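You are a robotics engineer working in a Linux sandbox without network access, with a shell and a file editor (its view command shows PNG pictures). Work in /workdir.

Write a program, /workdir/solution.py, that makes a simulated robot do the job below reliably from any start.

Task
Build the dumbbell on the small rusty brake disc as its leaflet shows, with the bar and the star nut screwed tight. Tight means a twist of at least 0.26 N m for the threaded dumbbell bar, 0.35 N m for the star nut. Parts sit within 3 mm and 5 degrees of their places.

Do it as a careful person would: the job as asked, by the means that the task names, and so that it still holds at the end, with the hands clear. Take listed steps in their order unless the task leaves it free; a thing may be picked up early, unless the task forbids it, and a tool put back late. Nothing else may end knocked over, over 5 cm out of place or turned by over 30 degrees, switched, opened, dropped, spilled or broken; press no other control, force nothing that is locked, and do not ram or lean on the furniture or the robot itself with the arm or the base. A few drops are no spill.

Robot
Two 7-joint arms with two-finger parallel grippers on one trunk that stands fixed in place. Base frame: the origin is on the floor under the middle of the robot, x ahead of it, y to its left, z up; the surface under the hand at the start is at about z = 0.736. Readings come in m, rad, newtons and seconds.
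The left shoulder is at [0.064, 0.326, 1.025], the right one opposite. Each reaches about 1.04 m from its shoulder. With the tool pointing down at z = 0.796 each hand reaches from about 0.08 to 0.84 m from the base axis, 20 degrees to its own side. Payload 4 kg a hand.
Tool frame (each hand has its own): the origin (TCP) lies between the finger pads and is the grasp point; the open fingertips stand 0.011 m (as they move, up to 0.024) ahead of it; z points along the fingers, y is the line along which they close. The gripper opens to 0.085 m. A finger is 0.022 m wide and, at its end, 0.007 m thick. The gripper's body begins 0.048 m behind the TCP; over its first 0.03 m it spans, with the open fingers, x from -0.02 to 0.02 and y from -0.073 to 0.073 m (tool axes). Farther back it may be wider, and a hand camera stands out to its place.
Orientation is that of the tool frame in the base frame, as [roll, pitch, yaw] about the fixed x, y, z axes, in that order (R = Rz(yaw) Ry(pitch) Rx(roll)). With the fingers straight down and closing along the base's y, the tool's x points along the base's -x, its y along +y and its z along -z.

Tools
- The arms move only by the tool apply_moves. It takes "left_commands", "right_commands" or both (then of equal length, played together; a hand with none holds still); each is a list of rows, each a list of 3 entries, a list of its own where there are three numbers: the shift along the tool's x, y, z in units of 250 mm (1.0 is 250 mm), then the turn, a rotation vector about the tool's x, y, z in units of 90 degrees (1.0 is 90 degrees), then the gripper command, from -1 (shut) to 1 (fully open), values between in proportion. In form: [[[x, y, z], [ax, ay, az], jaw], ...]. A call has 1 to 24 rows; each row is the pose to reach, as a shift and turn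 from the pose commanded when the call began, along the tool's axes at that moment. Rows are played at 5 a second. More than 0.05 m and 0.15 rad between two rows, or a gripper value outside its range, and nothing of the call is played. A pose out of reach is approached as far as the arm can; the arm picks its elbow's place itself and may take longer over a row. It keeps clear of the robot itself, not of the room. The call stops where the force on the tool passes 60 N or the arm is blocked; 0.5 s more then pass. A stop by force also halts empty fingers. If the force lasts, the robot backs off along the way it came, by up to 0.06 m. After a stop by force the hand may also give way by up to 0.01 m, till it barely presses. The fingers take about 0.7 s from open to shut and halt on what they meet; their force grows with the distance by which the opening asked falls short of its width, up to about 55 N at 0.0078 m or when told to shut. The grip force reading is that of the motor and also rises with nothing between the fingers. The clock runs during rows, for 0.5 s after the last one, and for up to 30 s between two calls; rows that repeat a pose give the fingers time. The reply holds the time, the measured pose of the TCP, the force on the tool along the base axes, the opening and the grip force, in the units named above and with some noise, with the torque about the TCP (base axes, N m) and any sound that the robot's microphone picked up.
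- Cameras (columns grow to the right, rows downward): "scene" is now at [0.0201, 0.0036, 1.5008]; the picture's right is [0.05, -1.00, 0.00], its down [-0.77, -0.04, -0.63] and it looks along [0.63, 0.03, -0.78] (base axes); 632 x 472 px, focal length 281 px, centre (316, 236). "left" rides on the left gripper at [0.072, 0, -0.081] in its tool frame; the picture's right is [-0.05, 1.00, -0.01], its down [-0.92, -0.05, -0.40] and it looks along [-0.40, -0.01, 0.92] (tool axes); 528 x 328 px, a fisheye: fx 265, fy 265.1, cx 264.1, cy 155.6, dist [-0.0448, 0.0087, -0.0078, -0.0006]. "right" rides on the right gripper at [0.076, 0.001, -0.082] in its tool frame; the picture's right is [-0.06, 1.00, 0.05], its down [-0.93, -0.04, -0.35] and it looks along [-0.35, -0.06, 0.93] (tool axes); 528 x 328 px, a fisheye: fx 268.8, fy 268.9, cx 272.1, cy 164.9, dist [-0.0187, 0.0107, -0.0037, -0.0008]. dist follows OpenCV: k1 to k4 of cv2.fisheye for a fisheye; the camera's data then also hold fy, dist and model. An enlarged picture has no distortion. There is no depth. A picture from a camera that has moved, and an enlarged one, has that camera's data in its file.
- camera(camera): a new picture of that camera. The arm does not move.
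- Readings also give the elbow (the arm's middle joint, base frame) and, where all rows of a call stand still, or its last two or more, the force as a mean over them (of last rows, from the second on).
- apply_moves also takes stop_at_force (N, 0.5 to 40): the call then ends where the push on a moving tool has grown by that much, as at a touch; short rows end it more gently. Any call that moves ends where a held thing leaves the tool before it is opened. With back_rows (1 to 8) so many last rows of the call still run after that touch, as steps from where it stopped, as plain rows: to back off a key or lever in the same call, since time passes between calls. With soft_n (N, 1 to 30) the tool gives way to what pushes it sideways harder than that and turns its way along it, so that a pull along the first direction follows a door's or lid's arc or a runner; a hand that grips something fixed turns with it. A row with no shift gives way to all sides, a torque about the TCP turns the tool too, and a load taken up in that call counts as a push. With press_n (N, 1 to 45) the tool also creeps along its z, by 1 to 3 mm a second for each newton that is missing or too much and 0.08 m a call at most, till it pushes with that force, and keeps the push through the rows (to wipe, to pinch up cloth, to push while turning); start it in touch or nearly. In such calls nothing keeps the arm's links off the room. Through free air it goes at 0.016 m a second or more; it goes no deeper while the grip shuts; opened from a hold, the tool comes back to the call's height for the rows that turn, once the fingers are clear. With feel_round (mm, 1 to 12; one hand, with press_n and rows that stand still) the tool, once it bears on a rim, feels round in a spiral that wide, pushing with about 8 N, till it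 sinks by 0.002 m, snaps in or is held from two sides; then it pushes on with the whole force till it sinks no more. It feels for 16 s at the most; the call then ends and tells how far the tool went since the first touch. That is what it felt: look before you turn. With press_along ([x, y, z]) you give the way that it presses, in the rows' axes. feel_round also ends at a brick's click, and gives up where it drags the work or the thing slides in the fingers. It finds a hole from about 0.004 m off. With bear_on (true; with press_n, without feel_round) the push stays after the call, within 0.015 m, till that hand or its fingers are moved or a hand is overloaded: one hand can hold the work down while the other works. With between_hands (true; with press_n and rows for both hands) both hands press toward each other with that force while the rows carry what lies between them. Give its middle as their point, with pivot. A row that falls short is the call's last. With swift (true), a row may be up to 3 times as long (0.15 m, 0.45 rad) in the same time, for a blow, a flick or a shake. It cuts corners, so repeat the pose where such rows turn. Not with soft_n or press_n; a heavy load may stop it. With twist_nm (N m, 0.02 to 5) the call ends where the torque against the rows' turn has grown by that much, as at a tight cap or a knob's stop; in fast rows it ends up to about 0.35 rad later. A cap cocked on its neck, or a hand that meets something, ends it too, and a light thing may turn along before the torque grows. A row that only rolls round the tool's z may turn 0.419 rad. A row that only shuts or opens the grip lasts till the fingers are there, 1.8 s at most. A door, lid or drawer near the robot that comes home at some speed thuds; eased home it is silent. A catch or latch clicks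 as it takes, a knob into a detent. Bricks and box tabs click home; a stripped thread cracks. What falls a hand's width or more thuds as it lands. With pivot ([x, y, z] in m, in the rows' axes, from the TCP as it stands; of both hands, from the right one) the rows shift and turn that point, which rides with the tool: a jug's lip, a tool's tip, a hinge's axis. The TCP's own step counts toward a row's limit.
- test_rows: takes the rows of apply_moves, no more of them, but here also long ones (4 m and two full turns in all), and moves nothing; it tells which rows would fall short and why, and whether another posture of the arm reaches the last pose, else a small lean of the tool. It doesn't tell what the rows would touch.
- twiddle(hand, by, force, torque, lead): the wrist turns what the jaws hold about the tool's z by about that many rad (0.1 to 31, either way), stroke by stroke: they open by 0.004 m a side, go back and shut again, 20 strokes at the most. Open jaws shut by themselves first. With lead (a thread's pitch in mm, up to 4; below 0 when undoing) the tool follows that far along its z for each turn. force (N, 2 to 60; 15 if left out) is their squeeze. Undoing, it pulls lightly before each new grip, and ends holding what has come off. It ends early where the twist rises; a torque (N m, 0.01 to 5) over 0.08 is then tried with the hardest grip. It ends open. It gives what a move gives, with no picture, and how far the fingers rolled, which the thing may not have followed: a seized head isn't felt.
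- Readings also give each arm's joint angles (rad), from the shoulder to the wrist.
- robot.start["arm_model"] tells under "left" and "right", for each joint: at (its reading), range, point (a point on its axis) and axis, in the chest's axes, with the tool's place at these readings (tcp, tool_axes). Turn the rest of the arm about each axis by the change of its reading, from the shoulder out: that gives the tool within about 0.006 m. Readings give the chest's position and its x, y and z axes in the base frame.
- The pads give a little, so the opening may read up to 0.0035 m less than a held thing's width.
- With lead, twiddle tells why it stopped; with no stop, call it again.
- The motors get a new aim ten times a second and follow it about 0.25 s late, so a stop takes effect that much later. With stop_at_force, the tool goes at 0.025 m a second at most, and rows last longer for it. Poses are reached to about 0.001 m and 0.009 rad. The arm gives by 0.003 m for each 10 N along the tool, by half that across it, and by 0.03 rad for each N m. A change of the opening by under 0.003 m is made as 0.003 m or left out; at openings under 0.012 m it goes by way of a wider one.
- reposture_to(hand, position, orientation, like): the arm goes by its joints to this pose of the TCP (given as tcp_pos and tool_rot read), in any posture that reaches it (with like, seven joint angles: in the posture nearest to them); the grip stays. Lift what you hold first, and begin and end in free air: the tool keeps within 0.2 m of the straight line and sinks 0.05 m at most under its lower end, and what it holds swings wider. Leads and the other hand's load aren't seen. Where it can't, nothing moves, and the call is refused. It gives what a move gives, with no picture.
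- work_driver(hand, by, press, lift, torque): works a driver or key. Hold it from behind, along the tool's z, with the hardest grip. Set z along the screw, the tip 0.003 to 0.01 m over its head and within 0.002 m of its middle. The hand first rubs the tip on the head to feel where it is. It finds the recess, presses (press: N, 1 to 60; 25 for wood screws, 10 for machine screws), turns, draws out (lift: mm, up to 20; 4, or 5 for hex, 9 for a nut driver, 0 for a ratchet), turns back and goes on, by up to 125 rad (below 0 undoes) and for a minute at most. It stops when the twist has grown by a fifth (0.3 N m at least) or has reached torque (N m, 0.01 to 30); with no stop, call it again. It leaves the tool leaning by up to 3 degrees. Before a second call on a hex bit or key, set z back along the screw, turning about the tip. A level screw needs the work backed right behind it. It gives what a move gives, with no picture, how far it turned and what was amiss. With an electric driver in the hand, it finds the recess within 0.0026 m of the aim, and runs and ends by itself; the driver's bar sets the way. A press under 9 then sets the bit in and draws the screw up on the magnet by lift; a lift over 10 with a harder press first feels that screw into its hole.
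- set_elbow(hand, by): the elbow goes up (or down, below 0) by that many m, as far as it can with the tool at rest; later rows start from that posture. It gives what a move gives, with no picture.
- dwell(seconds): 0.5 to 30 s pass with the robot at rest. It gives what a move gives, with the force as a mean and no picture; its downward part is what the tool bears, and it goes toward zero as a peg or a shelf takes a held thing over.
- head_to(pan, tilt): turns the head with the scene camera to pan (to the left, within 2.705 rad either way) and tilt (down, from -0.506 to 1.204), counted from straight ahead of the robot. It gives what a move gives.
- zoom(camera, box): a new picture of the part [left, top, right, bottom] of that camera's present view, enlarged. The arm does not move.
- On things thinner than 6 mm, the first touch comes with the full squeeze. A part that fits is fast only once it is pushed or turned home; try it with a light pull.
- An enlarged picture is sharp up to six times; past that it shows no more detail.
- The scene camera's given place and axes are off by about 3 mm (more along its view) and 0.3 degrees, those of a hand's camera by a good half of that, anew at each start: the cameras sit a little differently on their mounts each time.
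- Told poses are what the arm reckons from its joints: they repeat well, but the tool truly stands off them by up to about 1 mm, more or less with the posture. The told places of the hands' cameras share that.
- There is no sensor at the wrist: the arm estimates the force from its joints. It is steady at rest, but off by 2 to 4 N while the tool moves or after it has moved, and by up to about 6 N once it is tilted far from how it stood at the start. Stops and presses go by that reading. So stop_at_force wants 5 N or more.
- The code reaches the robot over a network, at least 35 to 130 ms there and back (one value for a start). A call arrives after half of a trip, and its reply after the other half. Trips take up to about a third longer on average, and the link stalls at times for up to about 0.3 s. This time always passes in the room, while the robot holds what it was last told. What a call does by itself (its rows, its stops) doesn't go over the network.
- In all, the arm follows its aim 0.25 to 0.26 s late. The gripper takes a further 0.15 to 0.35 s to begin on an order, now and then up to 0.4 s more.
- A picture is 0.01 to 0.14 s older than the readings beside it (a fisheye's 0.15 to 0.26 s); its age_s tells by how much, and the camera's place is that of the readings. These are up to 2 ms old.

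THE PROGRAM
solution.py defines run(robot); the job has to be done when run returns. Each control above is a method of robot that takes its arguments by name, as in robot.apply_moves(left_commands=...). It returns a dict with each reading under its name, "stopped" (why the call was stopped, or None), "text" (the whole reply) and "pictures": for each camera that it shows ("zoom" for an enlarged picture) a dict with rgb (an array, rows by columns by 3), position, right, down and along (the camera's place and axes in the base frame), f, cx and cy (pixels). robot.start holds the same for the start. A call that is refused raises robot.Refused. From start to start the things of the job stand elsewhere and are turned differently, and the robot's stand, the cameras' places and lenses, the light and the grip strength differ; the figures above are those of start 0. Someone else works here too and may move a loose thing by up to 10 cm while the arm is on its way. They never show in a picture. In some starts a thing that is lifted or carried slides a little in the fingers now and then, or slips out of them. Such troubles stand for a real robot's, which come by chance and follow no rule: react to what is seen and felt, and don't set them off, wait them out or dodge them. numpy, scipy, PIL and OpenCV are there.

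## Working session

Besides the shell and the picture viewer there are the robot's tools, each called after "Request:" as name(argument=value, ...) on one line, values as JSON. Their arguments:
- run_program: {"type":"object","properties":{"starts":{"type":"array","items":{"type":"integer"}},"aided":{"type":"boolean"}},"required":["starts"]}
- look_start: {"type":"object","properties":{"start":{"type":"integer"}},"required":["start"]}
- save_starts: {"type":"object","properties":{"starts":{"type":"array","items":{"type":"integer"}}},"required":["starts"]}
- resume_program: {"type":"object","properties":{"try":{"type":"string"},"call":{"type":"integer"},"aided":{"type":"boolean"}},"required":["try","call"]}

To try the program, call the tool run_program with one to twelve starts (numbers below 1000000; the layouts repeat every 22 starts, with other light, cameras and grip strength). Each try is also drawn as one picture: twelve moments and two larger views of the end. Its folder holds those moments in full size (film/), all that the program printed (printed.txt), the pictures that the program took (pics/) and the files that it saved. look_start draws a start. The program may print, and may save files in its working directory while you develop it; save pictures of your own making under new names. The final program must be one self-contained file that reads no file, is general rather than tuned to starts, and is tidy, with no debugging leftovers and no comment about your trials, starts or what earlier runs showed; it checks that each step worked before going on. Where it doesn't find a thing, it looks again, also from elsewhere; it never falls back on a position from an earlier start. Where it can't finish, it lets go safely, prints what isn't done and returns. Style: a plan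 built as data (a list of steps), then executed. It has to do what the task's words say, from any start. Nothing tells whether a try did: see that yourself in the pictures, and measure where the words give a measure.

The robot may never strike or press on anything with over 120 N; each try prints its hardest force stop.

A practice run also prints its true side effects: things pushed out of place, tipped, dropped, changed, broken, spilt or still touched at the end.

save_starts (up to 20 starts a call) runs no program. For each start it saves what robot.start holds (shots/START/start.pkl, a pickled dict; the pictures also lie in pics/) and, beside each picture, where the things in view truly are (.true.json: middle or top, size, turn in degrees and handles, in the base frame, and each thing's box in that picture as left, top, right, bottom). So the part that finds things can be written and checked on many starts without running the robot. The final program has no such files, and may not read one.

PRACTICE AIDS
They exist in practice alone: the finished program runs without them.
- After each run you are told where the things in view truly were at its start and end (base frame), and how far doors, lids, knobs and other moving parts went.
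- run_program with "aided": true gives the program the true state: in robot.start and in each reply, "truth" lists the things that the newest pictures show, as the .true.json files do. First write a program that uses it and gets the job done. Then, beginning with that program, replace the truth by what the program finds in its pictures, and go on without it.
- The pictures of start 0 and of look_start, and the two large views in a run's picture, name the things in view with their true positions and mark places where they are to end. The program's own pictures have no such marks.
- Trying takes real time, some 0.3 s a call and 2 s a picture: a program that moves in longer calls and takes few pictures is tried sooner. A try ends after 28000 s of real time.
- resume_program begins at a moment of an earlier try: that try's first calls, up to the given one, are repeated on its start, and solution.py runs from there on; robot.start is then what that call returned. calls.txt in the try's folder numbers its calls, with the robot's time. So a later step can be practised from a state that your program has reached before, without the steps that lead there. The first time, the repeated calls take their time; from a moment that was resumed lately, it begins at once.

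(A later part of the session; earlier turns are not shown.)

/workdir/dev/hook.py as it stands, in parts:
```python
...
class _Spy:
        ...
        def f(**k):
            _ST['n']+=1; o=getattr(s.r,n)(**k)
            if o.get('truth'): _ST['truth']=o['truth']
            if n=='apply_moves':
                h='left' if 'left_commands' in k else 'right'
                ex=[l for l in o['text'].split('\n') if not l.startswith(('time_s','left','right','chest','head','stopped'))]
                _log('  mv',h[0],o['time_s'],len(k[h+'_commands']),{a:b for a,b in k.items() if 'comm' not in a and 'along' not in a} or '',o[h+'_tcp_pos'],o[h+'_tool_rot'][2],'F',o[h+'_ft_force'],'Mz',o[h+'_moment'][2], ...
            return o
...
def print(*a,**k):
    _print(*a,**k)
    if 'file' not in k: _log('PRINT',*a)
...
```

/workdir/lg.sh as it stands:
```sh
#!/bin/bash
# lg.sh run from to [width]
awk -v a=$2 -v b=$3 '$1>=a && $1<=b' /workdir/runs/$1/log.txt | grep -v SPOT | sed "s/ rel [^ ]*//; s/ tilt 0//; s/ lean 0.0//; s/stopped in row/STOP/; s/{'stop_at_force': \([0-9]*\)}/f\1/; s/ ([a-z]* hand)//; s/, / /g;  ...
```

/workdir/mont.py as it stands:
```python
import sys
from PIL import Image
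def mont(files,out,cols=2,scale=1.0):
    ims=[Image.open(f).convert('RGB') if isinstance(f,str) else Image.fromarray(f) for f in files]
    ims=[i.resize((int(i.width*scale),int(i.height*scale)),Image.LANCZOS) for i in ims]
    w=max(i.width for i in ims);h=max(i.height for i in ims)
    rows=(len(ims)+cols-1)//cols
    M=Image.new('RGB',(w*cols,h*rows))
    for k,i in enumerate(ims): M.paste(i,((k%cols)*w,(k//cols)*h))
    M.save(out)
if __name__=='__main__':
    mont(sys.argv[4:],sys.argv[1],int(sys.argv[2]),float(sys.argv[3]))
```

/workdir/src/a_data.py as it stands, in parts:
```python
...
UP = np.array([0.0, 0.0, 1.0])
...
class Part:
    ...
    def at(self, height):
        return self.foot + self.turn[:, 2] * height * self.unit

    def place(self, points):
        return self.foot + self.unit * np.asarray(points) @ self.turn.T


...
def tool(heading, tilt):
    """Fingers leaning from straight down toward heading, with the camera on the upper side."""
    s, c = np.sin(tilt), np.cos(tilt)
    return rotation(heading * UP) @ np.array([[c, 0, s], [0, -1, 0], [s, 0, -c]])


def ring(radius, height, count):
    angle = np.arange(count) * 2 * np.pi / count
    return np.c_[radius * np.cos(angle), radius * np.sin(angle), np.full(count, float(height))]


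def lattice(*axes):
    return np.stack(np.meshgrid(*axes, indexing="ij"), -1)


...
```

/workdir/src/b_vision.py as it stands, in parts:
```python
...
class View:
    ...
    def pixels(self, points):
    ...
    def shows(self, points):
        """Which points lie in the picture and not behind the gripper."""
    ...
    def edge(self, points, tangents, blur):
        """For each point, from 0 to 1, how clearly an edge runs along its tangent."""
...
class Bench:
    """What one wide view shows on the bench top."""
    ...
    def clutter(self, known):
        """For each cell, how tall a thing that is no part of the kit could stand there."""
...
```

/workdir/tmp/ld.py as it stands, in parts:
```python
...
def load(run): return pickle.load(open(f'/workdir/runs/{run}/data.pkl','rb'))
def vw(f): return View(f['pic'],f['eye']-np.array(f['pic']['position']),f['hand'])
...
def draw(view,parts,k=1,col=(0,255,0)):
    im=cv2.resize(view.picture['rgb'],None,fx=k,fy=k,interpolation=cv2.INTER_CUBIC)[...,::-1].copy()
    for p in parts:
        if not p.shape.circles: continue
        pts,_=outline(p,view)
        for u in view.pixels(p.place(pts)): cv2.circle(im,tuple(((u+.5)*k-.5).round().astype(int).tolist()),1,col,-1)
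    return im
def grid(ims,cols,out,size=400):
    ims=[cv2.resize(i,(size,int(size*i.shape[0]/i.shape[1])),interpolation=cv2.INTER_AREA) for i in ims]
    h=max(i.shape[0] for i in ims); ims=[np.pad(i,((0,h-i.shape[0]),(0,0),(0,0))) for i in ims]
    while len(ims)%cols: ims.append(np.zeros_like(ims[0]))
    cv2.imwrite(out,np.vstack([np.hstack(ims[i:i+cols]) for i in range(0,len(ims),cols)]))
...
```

```bash
cd /workdir && Q=1 ./lg.sh 018_start2 133 149 175; ./lg.sh 018_start4 284 300 120;  ./lg.sh 018_start4 328 345 | grep -v " mv"; grep "SPOT" runs/018_start4/log.txt | awk '$1>260 && $1<350' | cut -c1-250; ./lg.sh 018_start4 38 100 | grep -v " mv" | cut -c1-100 | tail -5
```

```text
134 FIT survey head rim m 0.61 moved [-0.1 -0.2 0.0] err [-1.0 -0.7 0.6] yaw -92.0
134 JOB 0.2s guard right [686.2 -227.2 741.6] heading 1.22 0.98 open 73.7
135 mv r 270.2 2 [0.5296 -0.3897 1.1494] 0.798 F [-1.1 -2.3 0.7] Mz 0.14 w 0.0852 0.1 q [-0.7 0.2 0.0 1.7 2.1 -1.3 -1.3] 
136 FIT from_head head rim m 0.55 moved [0.2 1.0 0.0] err [-0.7 0.3 0.6] yaw -92.0
137 mv r 273.3 8 [0.5129 -0.0798 1.1079] 1.208 F [-1.3 -2.6 0.1] Mz -0.07 w 0.0852 0.0 q [-0.2 0.2 -0.3 1.9 2.0 -0.9 -1.3] 
138 mv r 275.1 6 [0.5054 0.0373 1.0673] 1.373 F [-0.9 -2.2 0.6] Mz 0.09 w 0.0852 0.0 q [-0.0 0.4 -0.4 1.8 2.0 -0.8 -1.3] 
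139 FIT sight hand bar tip m 0.37 moved [-0.1 1.1 0.0] err [-1.1 0.4 0.8] yaw 28.0
140 mv r 277.3 2 [0.5053 0.0383 1.0674] 1.373 F [-1.1 -2.3 0.5] Mz 0.03 w 0.0744 0.0 q [-0.0 0.4 -0.4 1.8 2.0 -0.8 -1.3] 
141 mv r 279.5 8 [0.6464 -0.1691 1.069] 1.267 F [-0.8 -1.7 1.5] Mz -0.01 w 0.0744 0.0 q [-0.3 0.6 -0.2 1.4 2.2 -1.1 -1.3] 
142 mv r 281.4 7 [0.6834 -0.2342 0.8796] 1.225 F [-0.8 -2.8 1.6] Mz 0.0 w 0.0744 0.1 q [-0.4 0.9 -0.3 1.4 2.1 -1.0 -1.0] 
143 mv r 282.8 4 [0.683 -0.2347 0.8025] 1.214 F [-1.2 -2.6 1.6] Mz -0.13 w 0.0744 0.0 q [-0.4 1.1 -0.3 1.4 2.1 -0.9 -0.8] 
144 FIT sight hand guard m 0.52 moved [-1.2 2.9 0.0] err [-1.0 1.8 0.6] yaw -84.0
145 mv r 284.1 3 [0.6825 -0.2312 0.7956] 1.223 F [-1.8 -2.5 1.7] Mz -0.06 w 0.0744 0.0 q [-0.4 1.1 -0.3 1.4 2.1 -0.9 -0.8] 
146 mv r 286.0 1 f10 [0.686 -0.2306 0.7726] 1.253 F [-1.6 -3.0 2.4] Mz -0.03 w 0.0744 0.1 q [-0.4 1.2 -0.3 1.4 2.1 -0.9 -0.8] ['the right wrist leant on something up to 31 N']
147 mv r 286.9 3 [0.6854 -0.2285 0.77] 1.241 F [-1.2 -2.6 1.2] Mz -0.15 w 0.0744 0.1 q [-0.4 1.2 -0.3 1.4 2.1 -0.9 -0.8] STOP 2: the arm was blocked; the commanded pose is now
148 mv r 289.1 8 [0.6845 -0.2355 1.0293] 1.218 F [-1.3 -2.8 -0.7] Mz -0.18 w 0.0744 0.1 q [-0.4 0.7 -0.2 1.3 2.2 -1.2 -1.3] ['the right wrist leant on something up to 15 N' 'h
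149 mv r 292.0 8 [0.548 -0.0096 1.0681] 1.347 F [-0.7 -2.4 0.8] Mz 0.01 w 0.0744 0.0 q [-0.1 0.4 -0.4 1.7 2.1 -0.8 -1.3] ['hardest press of base trunk or arm so far: 41 N' 'st
284 mv r 493.0 4 [0.5406 -0.1269 0.8042] 1.218 F [-2.4 -0.3 1.0] Mz -0.26 w 0.0764 0.0 
285 FIT sight hand sprocket m 0.41 moved [0.9 -0.9 0.0] err [-0.2 0.9 0.3] yaw -73.0
286 mv r 494.4 3 [0.5423 -0.1293 0.7977] 1.222 F [-2.0 -1.8 -0.1] Mz -0.25 w 0.0764 0.0 
287 mv r 496.4 1 f10 [0.5431 -0.1287 0.7643] 1.222 F [-1.3 -2.8 -0.2] Mz -0.22 w 0.0764 0.1 
288 mv r 498.7 2 [0.5422 -0.1293 0.7642] 1.22 F [-1.9 -3.3 -0.2] Mz -0.21 w 0.0578 68.8 
289 mv r 500.7 8 [0.5422 -0.1284 0.8992] 1.215 F [-1.5 -1.3 -1.5] Mz -0.28 w 0.0 30.5 STOP 6: the held thing left the to
290 mv r 502.2 4 [0.5413 -0.1277 0.8575] 1.217 F [-2.0 -0.6 -0.4] Mz -0.32 w 0.0 53.2 
291 mv r 503.6 4 [0.5419 -0.1285 0.8049] 1.225 F [-1.7 -2.5 -1.9] Mz -0.18 w 0.0 53.7 
292 mv r 505.6 2 [0.5419 -0.1285 0.8049] 1.225 F [-1.5 -2.6 -1.9] Mz -0.16 w 0.076 0.0 
293 mv r 507.8 8 [0.5414 -0.1276 1.0453] 1.22 F [-2.3 -0.8 -0.4] Mz -0.34 w 0.076 0.0 
294 mv r 510.1 8 [0.5494 -0.0575 1.0807] 1.202 F [-2.0 -1.0 0.8] Mz -0.37 w 0.076 0.1 
295 mv r 512.8 7 [0.5357 -0.3151 1.1356] 0.899 F [0.5 -1.6 0.4] Mz 0.0 w 0.076 0.0 
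296 mv r 514.3 4 [0.5291 -0.3902 1.1491] 0.801 F [-1.0 1.0 -0.4] Mz -0.28 w 0.076 0.0 
296 PRINT fit sprocket: the right hand did not get there (STOP 6: the held thing left the tool; the commanded pose is no
298 FIT survey head rim m 0.62 moved [0.0 0.0 0.0] err [-2.6 0.2 0.3] yaw -64.0
298 JOB 0.1s sprocket right [541.1 -121.5 742.3] heading 1.22 0.98 open 75.6
299 mv r 517.6 2 [0.5293 -0.3911 1.1494] 0.801 F [-2.1 0.8 -1.3] Mz -0.4 w 0.0851 0.0 
300 FIT from_head head rim m 0.67 moved [1.8 -0.0 0.0] err [-0.7 0.2 0.3] yaw -64.0
328 FIT from_head head rim m 0.67 moved [1.8 -0.1 0.0] err [-0.8 0.1 0.3] yaw -64.0
331 FIT sight hand bar tip m 0.47 moved [1.5 0.0 0.0] err [-1.1 0.2 -0.1] yaw 4.0
336 FIT sight hand grey disc m 0.04 moved [8.8 -7.9 0.0] err [-48.2 0.1 0.3] yaw -87.0
337 FIT sight hand grey disc m 0.03 moved [8.9 -8.4 0.0] err [-48.1 -0.3 0.3] yaw -87.0
341 PRINT fit grey disc: the grey disc is not where it was expected
343 FIT survey head rim m 0.60 moved [0.0 -0.8 0.0] err [-2.6 -0.6 0.3] yaw -64.0
343 JOB 0.2s grey disc left [586.4 210.0 742.3] heading -0.17 0 open 51.8
345 FIT from_head head rim m 0.65 moved [1.8 0.9 0.0] err [-0.8 0.2 0.3] yaw -64.0
275 SPOT 0.8s [('grey disc', [530.9, 218.2], 0.59, '[-2.1, 0.2, 0.3]'), ('sprocket', [543.9, -121.2], 0.52, '[-1.1, 1.8, 0.3]'), ('washer', [440.1, -193.5], 0.28, '[-3.9, 3.5, 0.3]'), ('star nut', [579.7, 377.3], 0.45, '[-2.3, -0.7, 0.3]'), ('block',
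298 SPOT 0.7s [('grey disc', [531.3, 218.0], 0.59, '[-1.7, 0.0, 0.3]'), ('sprocket', [541.1, -121.5], 0.52, '[-0.9, 1.5, 0.3]'), ('washer', [440.8, -193.7], 0.29, '[-3.2, 3.3, 0.3]'), ('star nut', [579.7, 377.4], 0.45, '[-2.3, -0.6, 0.3]'), ('block',
325 SPOT 0.6s [('grey disc', [531.0, 218.0], 0.59, '[-2.0, 0.0, 0.3]'), ('washer', [441.0, -194.5], 0.29, '[-3.0, 2.5, 0.3]'), ('star nut', [579.6, 377.3], 0.46, '[-2.4, -0.7, 0.3]'), ('block', [767.4, 58.9], 0.0, '')]
343 SPOT 0.6s [('grey disc', [586.4, 210.0], 0.57, '[-1.6, -0.0, 0.3]'), ('washer', [440.7, -193.7], 0.28, '[-3.3, 3.3, 0.3]'), ('star nut', [579.5, 377.3], 0.45, '[-2.5, -0.7, 0.3]'), ('block', [767.4, 58.9], 0.0, '')]
91 FIT in_hand hand bar m 0.54 moved [0.0 0.2 -0.8] lean 0.3 err [0.7 -0.1 3.9] tilt 1 yaw -80.0
91 FIT in_hand hand bar m 0.54 moved [0.0 -0.0 2.1] lean 0.3 err [0.7 -0.1 6.0] tilt 1 yaw -80.0
96 FIT in_hand hand bar m 0.53 moved [0.3 -0.4 -4.0] lean 0.2 err [1.6 -1.0 0.5] tilt 1 yaw -80.0
96 FIT in_hand hand bar m 0.54 moved [0.3 -0.7 2.3] lean 0.5 err [1.8 -1.7 2.8] tilt 1 yaw -80.0
99 LOWERED bar [-3.3 0.0 2.4] err [0.4 -3.2 -0.3] yaw -80.0
```

```bash
cd /workdir
cat > tmp/a.py <<'E'
exec(open('tmp/ld.py').read())
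d=load('018_start2'); f=d['views'][3]; v=vw(f); base=Part(**f['base'])
known=[base]+[Part(k,base.at(z),base.unit) for k,z in f['stack']]+[Part(**p) for p in f['loose']]
b=Bench(v,base.foot[2],base.unit); h=b.clutter(known)
im=draw(v,known); print(im.shape)
hm=cv2.applyColorMap((h[::-1,::-1]/0.3*255).astype('u1'),cv2.COLORMAP_JET)
P=np.array([0.686,-0.2306,0.7726]); R=tool(1.22,.98)
for k in np.arange(0,.4,.05):
    u=v.pixels(P-k*R[:,2]); cv2.circle(im,tuple(u.astype(int).tolist()),4,(0,0,255),-1)
grid([im,hm],1,'tmp/a.png',900)
E
python tmp/a.py; ls runs/018_start2/film; grep "^148" runs/018_start2/log.txt | cut -c170-600
```

```text
(472, 1015, 3)
00_0s.png
01_32s.png
02_58s.png
03_80s.png
04_110s.png
05_130s.png
06_159s.png
07_191s.png
08_224s.png
09_289s.png
10_341s.png
11_393s.png
ht wrist leant on something, up to 15 N', 'hardest press of base, trunk or arm so far: 41 N', 'stops so far: 1']
```

View /workdir/tmp/a.png

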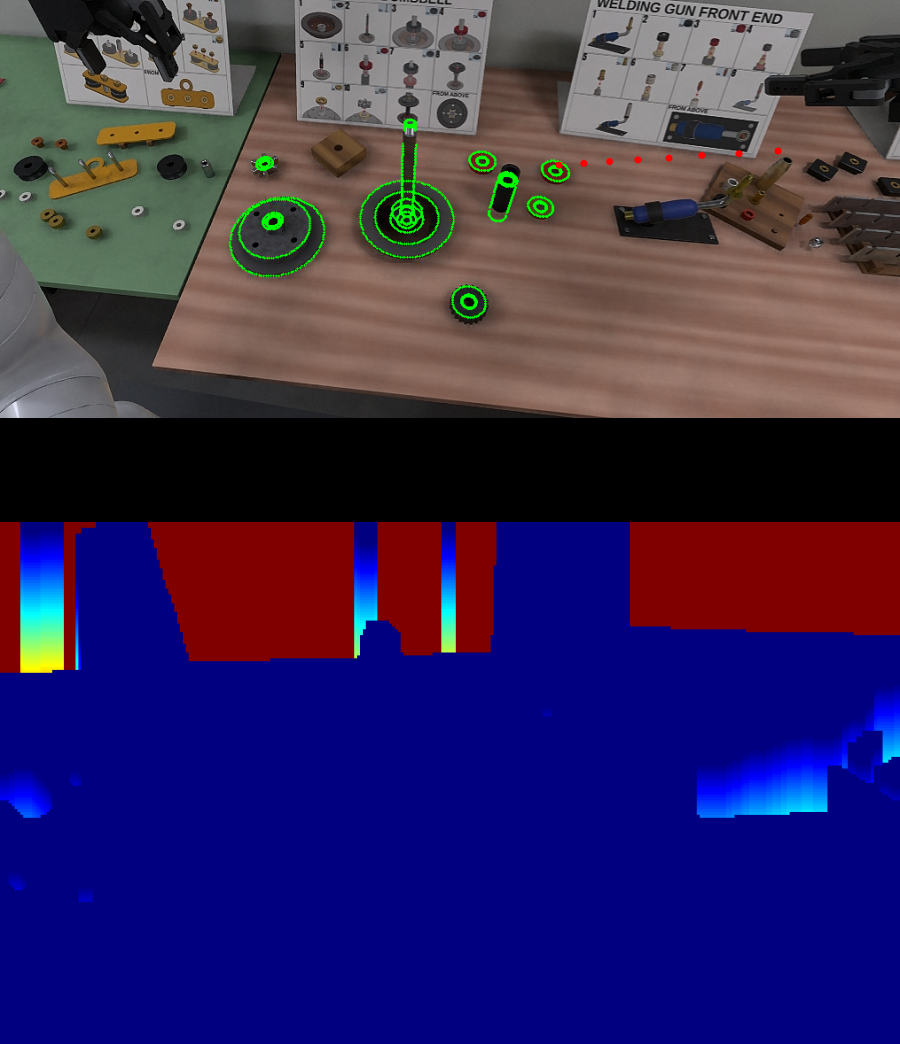

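```bash
cd /workdir && cat > tmp/a.py <<'E'
import json,glob,numpy as np
seen={}
for s in range(12):
    T={}
    for k in (s,s+22,s+44):
        for f in glob.glob(f'shots/{k}/pics/*.true.json')+glob.glob(f'shots/{k}/*.true.json'):
            j=json.load(open(f)); j=j if isinstance(j,list) else j.get('things',j)
            for t in j: T[t['name']]=t
    z0=T['rusty dumbbell disc']['foot_top_z'][0]
    kit=('rusty','timing','hand g','dumbbell g','grey d','thick b','threaded','star','bar b')
    print(s,[(n[:14],t['centre'][:2],t['size'][:2],int(t['yaw']),round(t['foot_top_z'][1]-z0,2)) for n,t in T.items() if not n.startswith(kit) and t['foot_top_z'][1]-z0>0.075 and abs(t['centre'][1])<.6 and 'leaflet' not in n])
E
python tmp/a.py; python mont.py tmp/a.png 2 0.8 runs/018_start2/film/09_289s.png runs/018_start2/film/10_341s.png
```

```text
0 []
1 []
2 []
3 []
4 []
5 []
6 []
7 []
8 []
9 []
10 []
11 []
```

View /workdir/tmp/a.png

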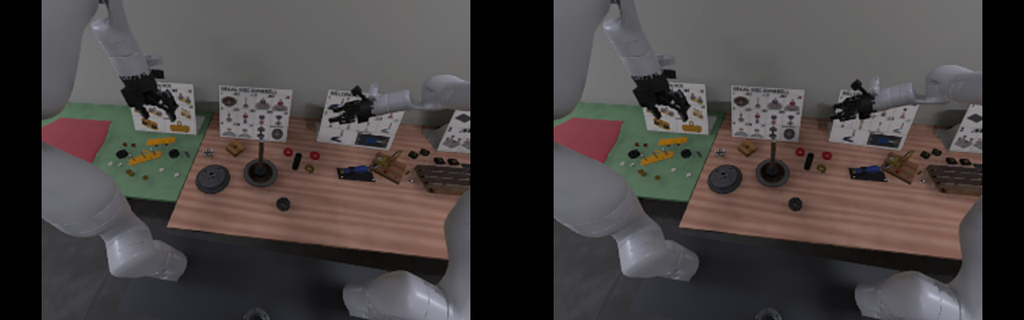

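```bash
cd /workdir && cat > tmp/a.py <<'E'
exec(open('tmp/ld.py').read())
import json
N={}
for f in glob.glob(f'shots/*/pics/*.true.json')+glob.glob(f'shots/*/*.true.json'):
    j=json.load(open(f)); j=j if isinstance(j,list) else j.get('things',j)
    for t in j: N.setdefault(t['name'],[]).append([*t['centre'][:2],t['foot_top_z'][1]-.74,t['yaw']])
kit=('rusty','timing','hand g','dumbbell g','grey d','thick b','threaded','star','bar b')
for n,v in N.items():
    if not n.startswith(kit): v=np.array(v); print(n,len(v),v.min(0).round(2),v.max(0).round(2))
ims=[]
for s in (0,1,2,3,5,7,9,10):
    st=pickle.load(open(f'shots/{s}/start.pkl','rb')); im=st['pictures']['right']['rgb'][40:300,300:,::-1]; ims.append(im)
grid(ims,4,'tmp/a.png',300)
E
python tmp/a.py
```

```text
white spacer 66 [   0.42    0.36    0.   -147.  ] [ 5.5e-01  5.7e-01  2.0e-02 -4.1e+01]
black pulley wheel 33 [ 5.00e-01  4.20e-01  1.00e-02 -1.47e+02] [ 6.7e-01  5.6e-01  3.0e-02 -4.2e+01]
long steel sleeve 30 [ 6.10e-01  3.90e-01  3.00e-02 -1.38e+02] [  0.75   0.54   0.05 -45.  ]
black heat shield 3 [ 5.2e-01 -5.8e-01  3.0e-02 -8.9e+01] [ 5.2e-01 -5.8e-01  3.0e-02 -8.9e+01]
white gas diffuser 3 [ 5.7e-01 -5.8e-01  3.0e-02 -8.9e+01] [ 5.7e-01 -5.8e-01  3.0e-02 -8.9e+01]
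```

View /workdir/tmp/a.png

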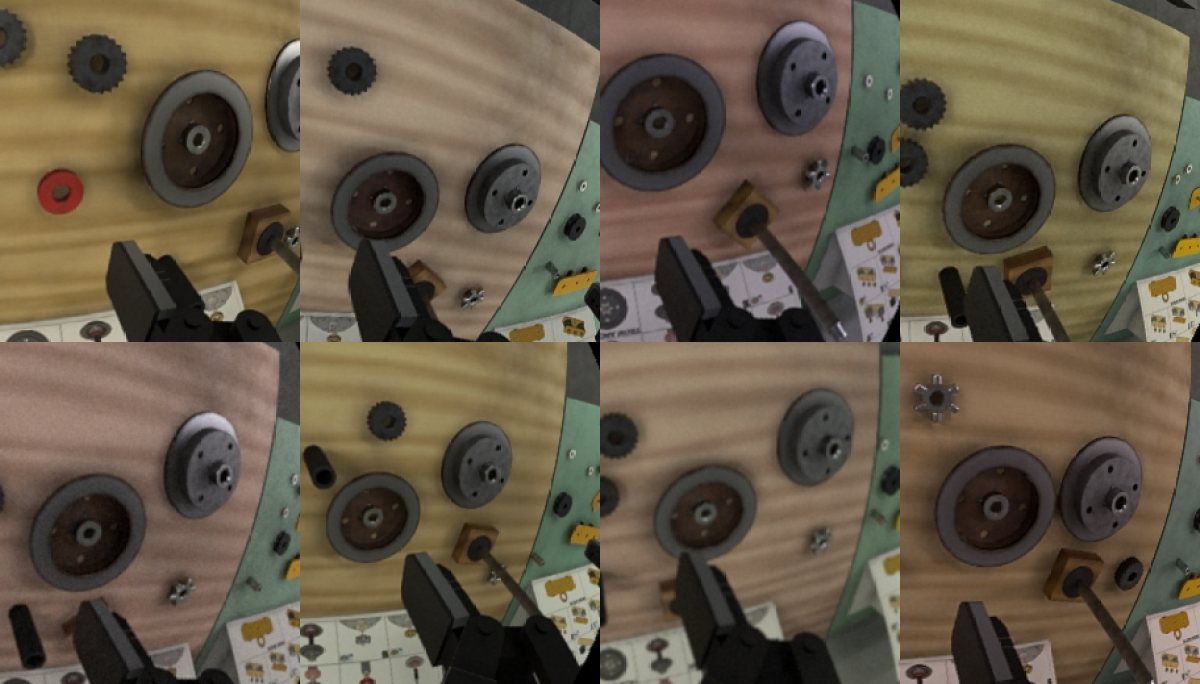

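```bash
cd /workdir && cat > tmp/a.py <<'E'
exec(open('tmp/ld.py').read())
ims=[];ims2=[]
for s,run in ((2,'018_start2'),(0,'016_start0'),(4,'018_start4'),(5,'018_start5')):
    st=pickle.load(open(f'shots/{s}/start.pkl','rb')); ims.append(st['pictures']['right']['rgb'][70:270,0:250,::-1])
    f=load(run)['views'][0]; ims2.append(f['pic']['rgb'][110:350,670:970,::-1])
grid(ims+ims2,4,'tmp/a.png',375)
E
python tmp/a.py
```

```text
(no output)
```

View /workdir/tmp/a.png

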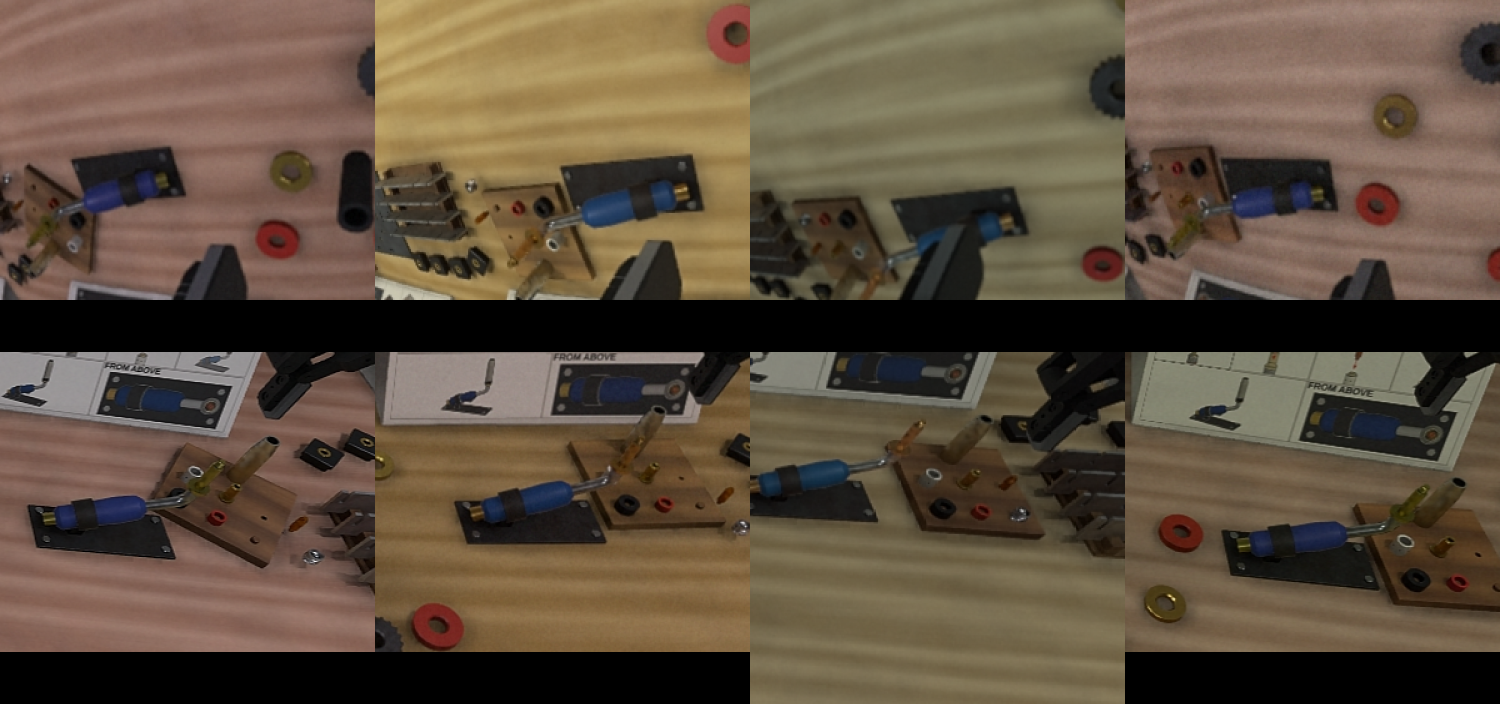

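```bash
cd /workdir && cat > tmp/a.py <<'E'
exec(open('tmp/ld.py').read())
ims=[]
for run in ('018_start5','018_start4','018_start3'):
    F=[f for f in load(run)['fits'] if f['who']=='in_hand' and f['part']['kind']=='bar']
    for f in (F[1],F[3]): ims.append(draw(vw(f),[Part(**f['res'])]))
grid([np.clip(i*1.6,0,255).astype('u1') for i in ims[:4]],4,'tmp/a.png',380)
E
python tmp/a.py
```

```text
(no output)
```

View /workdir/tmp/a.png

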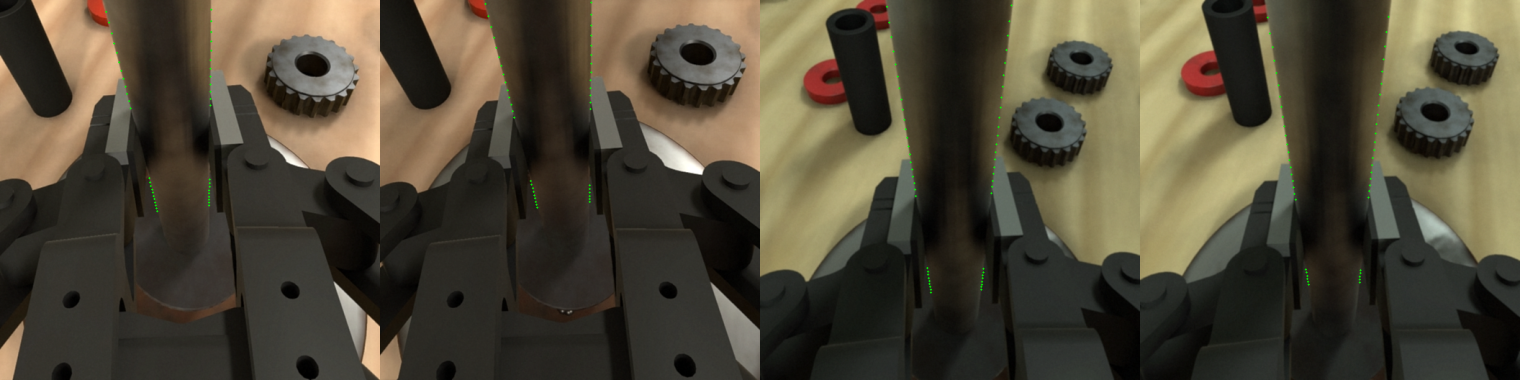

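```bash
cd /workdir && ./lg.sh 018_start4 150 500 | grep "in_hand\|LOWERED\|sight" | grep -v "bar tip" | awk '!s[$1 $2]++' | cut -c1-95 | sed 's/FIT //; s/ hand / /; s/yaw.*//'
```

```text
172 sight sprocket m 0.44 moved [0.3 -1.2 0.0] err [-0.5 0.7 0.3] 
180 in_hand sprocket m 0.54 moved [0.1 -0.4 -0.9] lean 0.1 err [-1.1 0.5 -0.9] 
183 LOWERED sprocket [-0.2 0.0 -1.1] err [-0.3 0.0 -1.3] 
185 sight sprocket m 0.40 moved [0.1 0.3 -0.9] err [0.1 0.3 -1.0] 
200 sight guard m 0.58 moved [-0.1 -0.7 0.0] err [-0.3 -0.1 0.3] 
209 in_hand guard m 0.60 moved [0.4 -0.2 -0.2] lean 0.1 err [-0.4 -0.2 -0.4] 
211 LOWERED guard [0.5 0.5 -0.2] err [0.2 0.6 0.1] 
213 sight guard m 0.40 moved [0.2 0.8 -0.0] err [-0.0 0.9 0.3] 
229 sight grip m 0.63 moved [0.5 -1.0 0.0] err [-0.1 0.2 0.3] 
238 in_hand grip m 0.27 moved [-0.9 -4.0 -5.5] lean 0.2 err [-1.1 0.1 -2.0] tilt 2 
240 LOWERED grip [0.7 -0.1 -0.4] err [-0.7 0.3 0.2] tilt 1 
242 sight grip m 0.40 moved [0.7 -0.9 0.6] err [-0.7 0.5 1.1] 
257 sight guard m 0.58 moved [-0.9 0.4 0.0] err [-0.5 1.0 0.3] 
265 in_hand guard m 0.58 moved [0.4 0.2 -0.7] lean 0.1 err [-0.7 0.2 -1.0] 
268 LOWERED guard [0.3 0.6 -0.7] err [-0.1 0.9 -0.7] 
270 sight guard m 0.41 moved [0.0 0.4 -0.1] err [-0.3 0.7 -0.1] 
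285 sight sprocket m 0.41 moved [0.9 -0.9 0.0] err [-0.2 0.9 0.3] 
308 sight sprocket m 0.42 moved [0.6 -0.7 0.0] err [-0.4 0.8 0.3] 
316 in_hand sprocket m 0.55 moved [0.4 0.3 -1.7] lean 0.5 err [-0.9 1.0 -1.0] 
318 LOWERED sprocket [-0.1 0.2 -1.9] err [-0.5 0.6 -1.7] 
320 sight sprocket m 0.35 moved [-0.3 -0.9 0.8] err [-0.8 -0.5 1.0] 
336 sight grey disc m 0.04 moved [8.8 -7.9 0.0] err [-48.2 0.1 0.3] 
337 sight grey disc m 0.03 moved [8.9 -8.4 0.0] err [-48.1 -0.3 0.3] 
353 sight grey disc m 0.46 moved [1.7 0.3 0.0] err [0.1 0.2 0.3] 
361 in_hand grey disc m 0.57 moved [-1.6 0.8 -2.1] lean 0.1 err [-2.2 1.1 -1.8] 
363 LOWERED grey disc [-0.3 0.7 -2.2] err [-1.5 0.4 -1.9] 
365 sight grey disc m 0.40 moved [-0.5 0.8 -3.0] err [-1.7 0.6 -2.7] 
376 sight grey disc m 0.39 moved [0.6 -0.0 0.0] err [-0.3 -0.1 0.3] 
381 sight washer m 0.55 moved [2.7 -2.9 0.0] err [-0.3 0.5 0.3] 
389 in_hand washer m 0.53 moved [-0.8 -0.4 -1.8] lean 0.4 err [-0.4 0.7 -0.5] 
391 LOWERED washer [-0.3 0.4 -1.2] err [-0.6 0.3 -1.0] 
393 sight washer m 0.51 moved [0.7 0.8 0.0] err [0.4 0.7 0.2] 
403 sight washer m 0.68 moved [0.9 0.4 0.0] err [-0.6 0.3 0.2] 
408 sight star nut m 0.60 moved [1.6 0.8 0.0] err [-0.7 0.3 0.3] 
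418 in_hand star nut m 0.62 moved [-0.9 0.4 -1.4] lean 0.7 err [-0.9 0.1 -0.4] tilt 1 
420 LOWERED star nut [-1.0 0.1 -2.3] err [-1.7 0.4 -1.4] 
422 sight star nut m 0.74 moved [-0.2 -0.0 -1.3] err [-0.9 0.3 -0.4] 
437 sight star nut m 0.50 moved [0.9 0.8 0.0] err [-0.6 0.2 0.9] 
```

```bash
cd /workdir && cat > tmp/vf.py <<'E'
# vf.py run n n n ... : draw the hand fits at these calls
exec(open('/workdir/tmp/ld.py').read())
ims=[];run=None
for a in sys.argv[1:]:
    if '_' in a: F=load(a)['fits']; continue
    f=[f for f in F if f['n']==int(a)][-1]
    ims.append(np.clip(draw(vw(f),[Part(**f['res'])])*1.6,0,255).astype('u1'))
grid(ims,min(4,len(ims)),'/workdir/tmp/a.png',380)
E
python tmp/vf.py 018_start4 238 320 365 408
```

```text
(no output)
```

View /workdir/tmp/a.png

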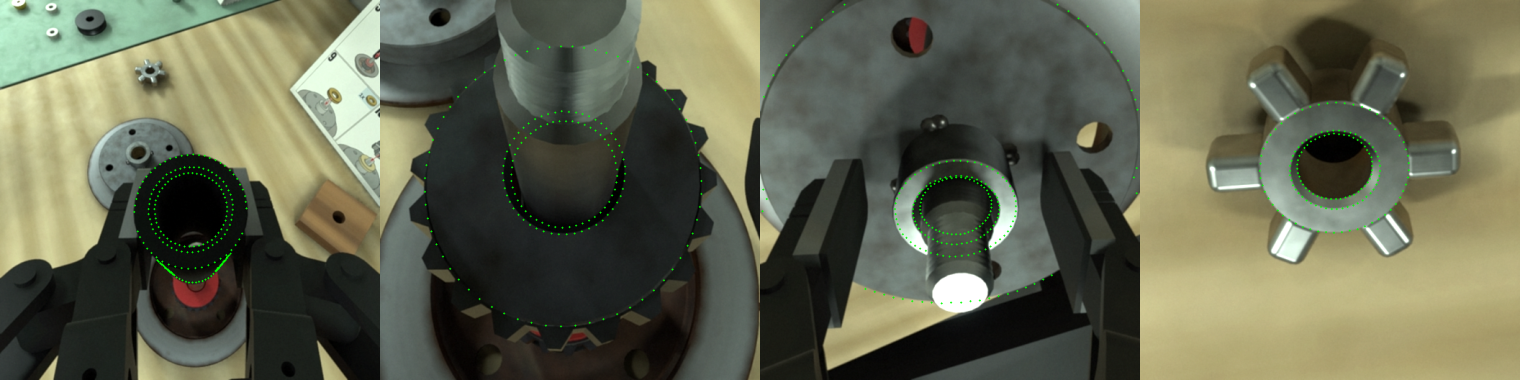

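```bash
cd /workdir && cat > tmp/a.py <<'E'
exec(open('tmp/ld.py').read())
F=[f for run in ('018_start2','018_start4') for f in load(run)['fits'] if f['n']>112]
for kind,rs,zs in (('bar tip',np.arange(4,11.5,.2),np.arange(232,263,.5)),('grey disc',np.arange(50,90,.4),np.arange(0,36,.5)),('grey disc',np.arange(9,20,.2),np.arange(44,53,.5))):
    S=0;W=0
    for f in F:
        if f['res']['kind']!=kind or f['res']['match']<.3 or f['args'][1]: continue
        v=vw(f); p=Part(**f['res']); P=ring(1,0,90); T=np.cross(UP,P)
        g=lattice(rs,zs); pts=p.place(g[...,None,:1]*P+g[...,None,1:]*UP); w=v.shows(pts)
        S=S+(v.edge(pts,T,1.0)*w).sum(-1); W=W+w.sum(-1)
    S=S/(W+20); pk=(S==maximum_filter(S,5)); o=np.argsort(-S[pk])[:6]
    print(kind,[(*g[pk][i].round(1).tolist(),round(float(S[pk][i]),2)) for i in o])
print([ (f['n'],round(f['res']['match'],2)) for f in F if f['res']['kind']=='bar tip'])
E
python tmp/a.py; python tmp/vf.py 018_start2 139 018_start4 331 353 376
```

```text
bar tip [(6.2, 261.0, 0.47), (8.0, 259.0, 0.37), (10.0, 241.5, 0.35), (8.0, 243.5, 0.26), (8.2, 254.5, 0.23), (9.6, 250.5, 0.2)]
grey disc [(61.6, 29.0, 0.44), (84.0, 7.0, 0.44), (60.4, 32.0, 0.42), (87.2, 0.0, 0.41), (80.4, 15.0, 0.27), (78.0, 19.5, 0.27)]
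grey disc [(12.4, 50.5, 0.55), (10.6, 47.5, 0.52), (17.6, 50.0, 0.44), (9.4, 50.5, 0.38), (12.4, 44.5, 0.35), (10.8, 52.5, 0.29)]
[(139, np.float64(0.37)), (159, np.float64(0.37)), (180, np.float64(0.39)), (200, np.float64(0.38)), (117, np.float64(0.48)), (167, np.float64(0.44)), (195, np.float64(0.44)), (224, np.float64(0.49)), (252, np.float64(0.43)), (280, np.float64(0.43)), (303, np.float64(0.43)), (331, np.float64(0.47)), (348, np.float64(0.48))]
```

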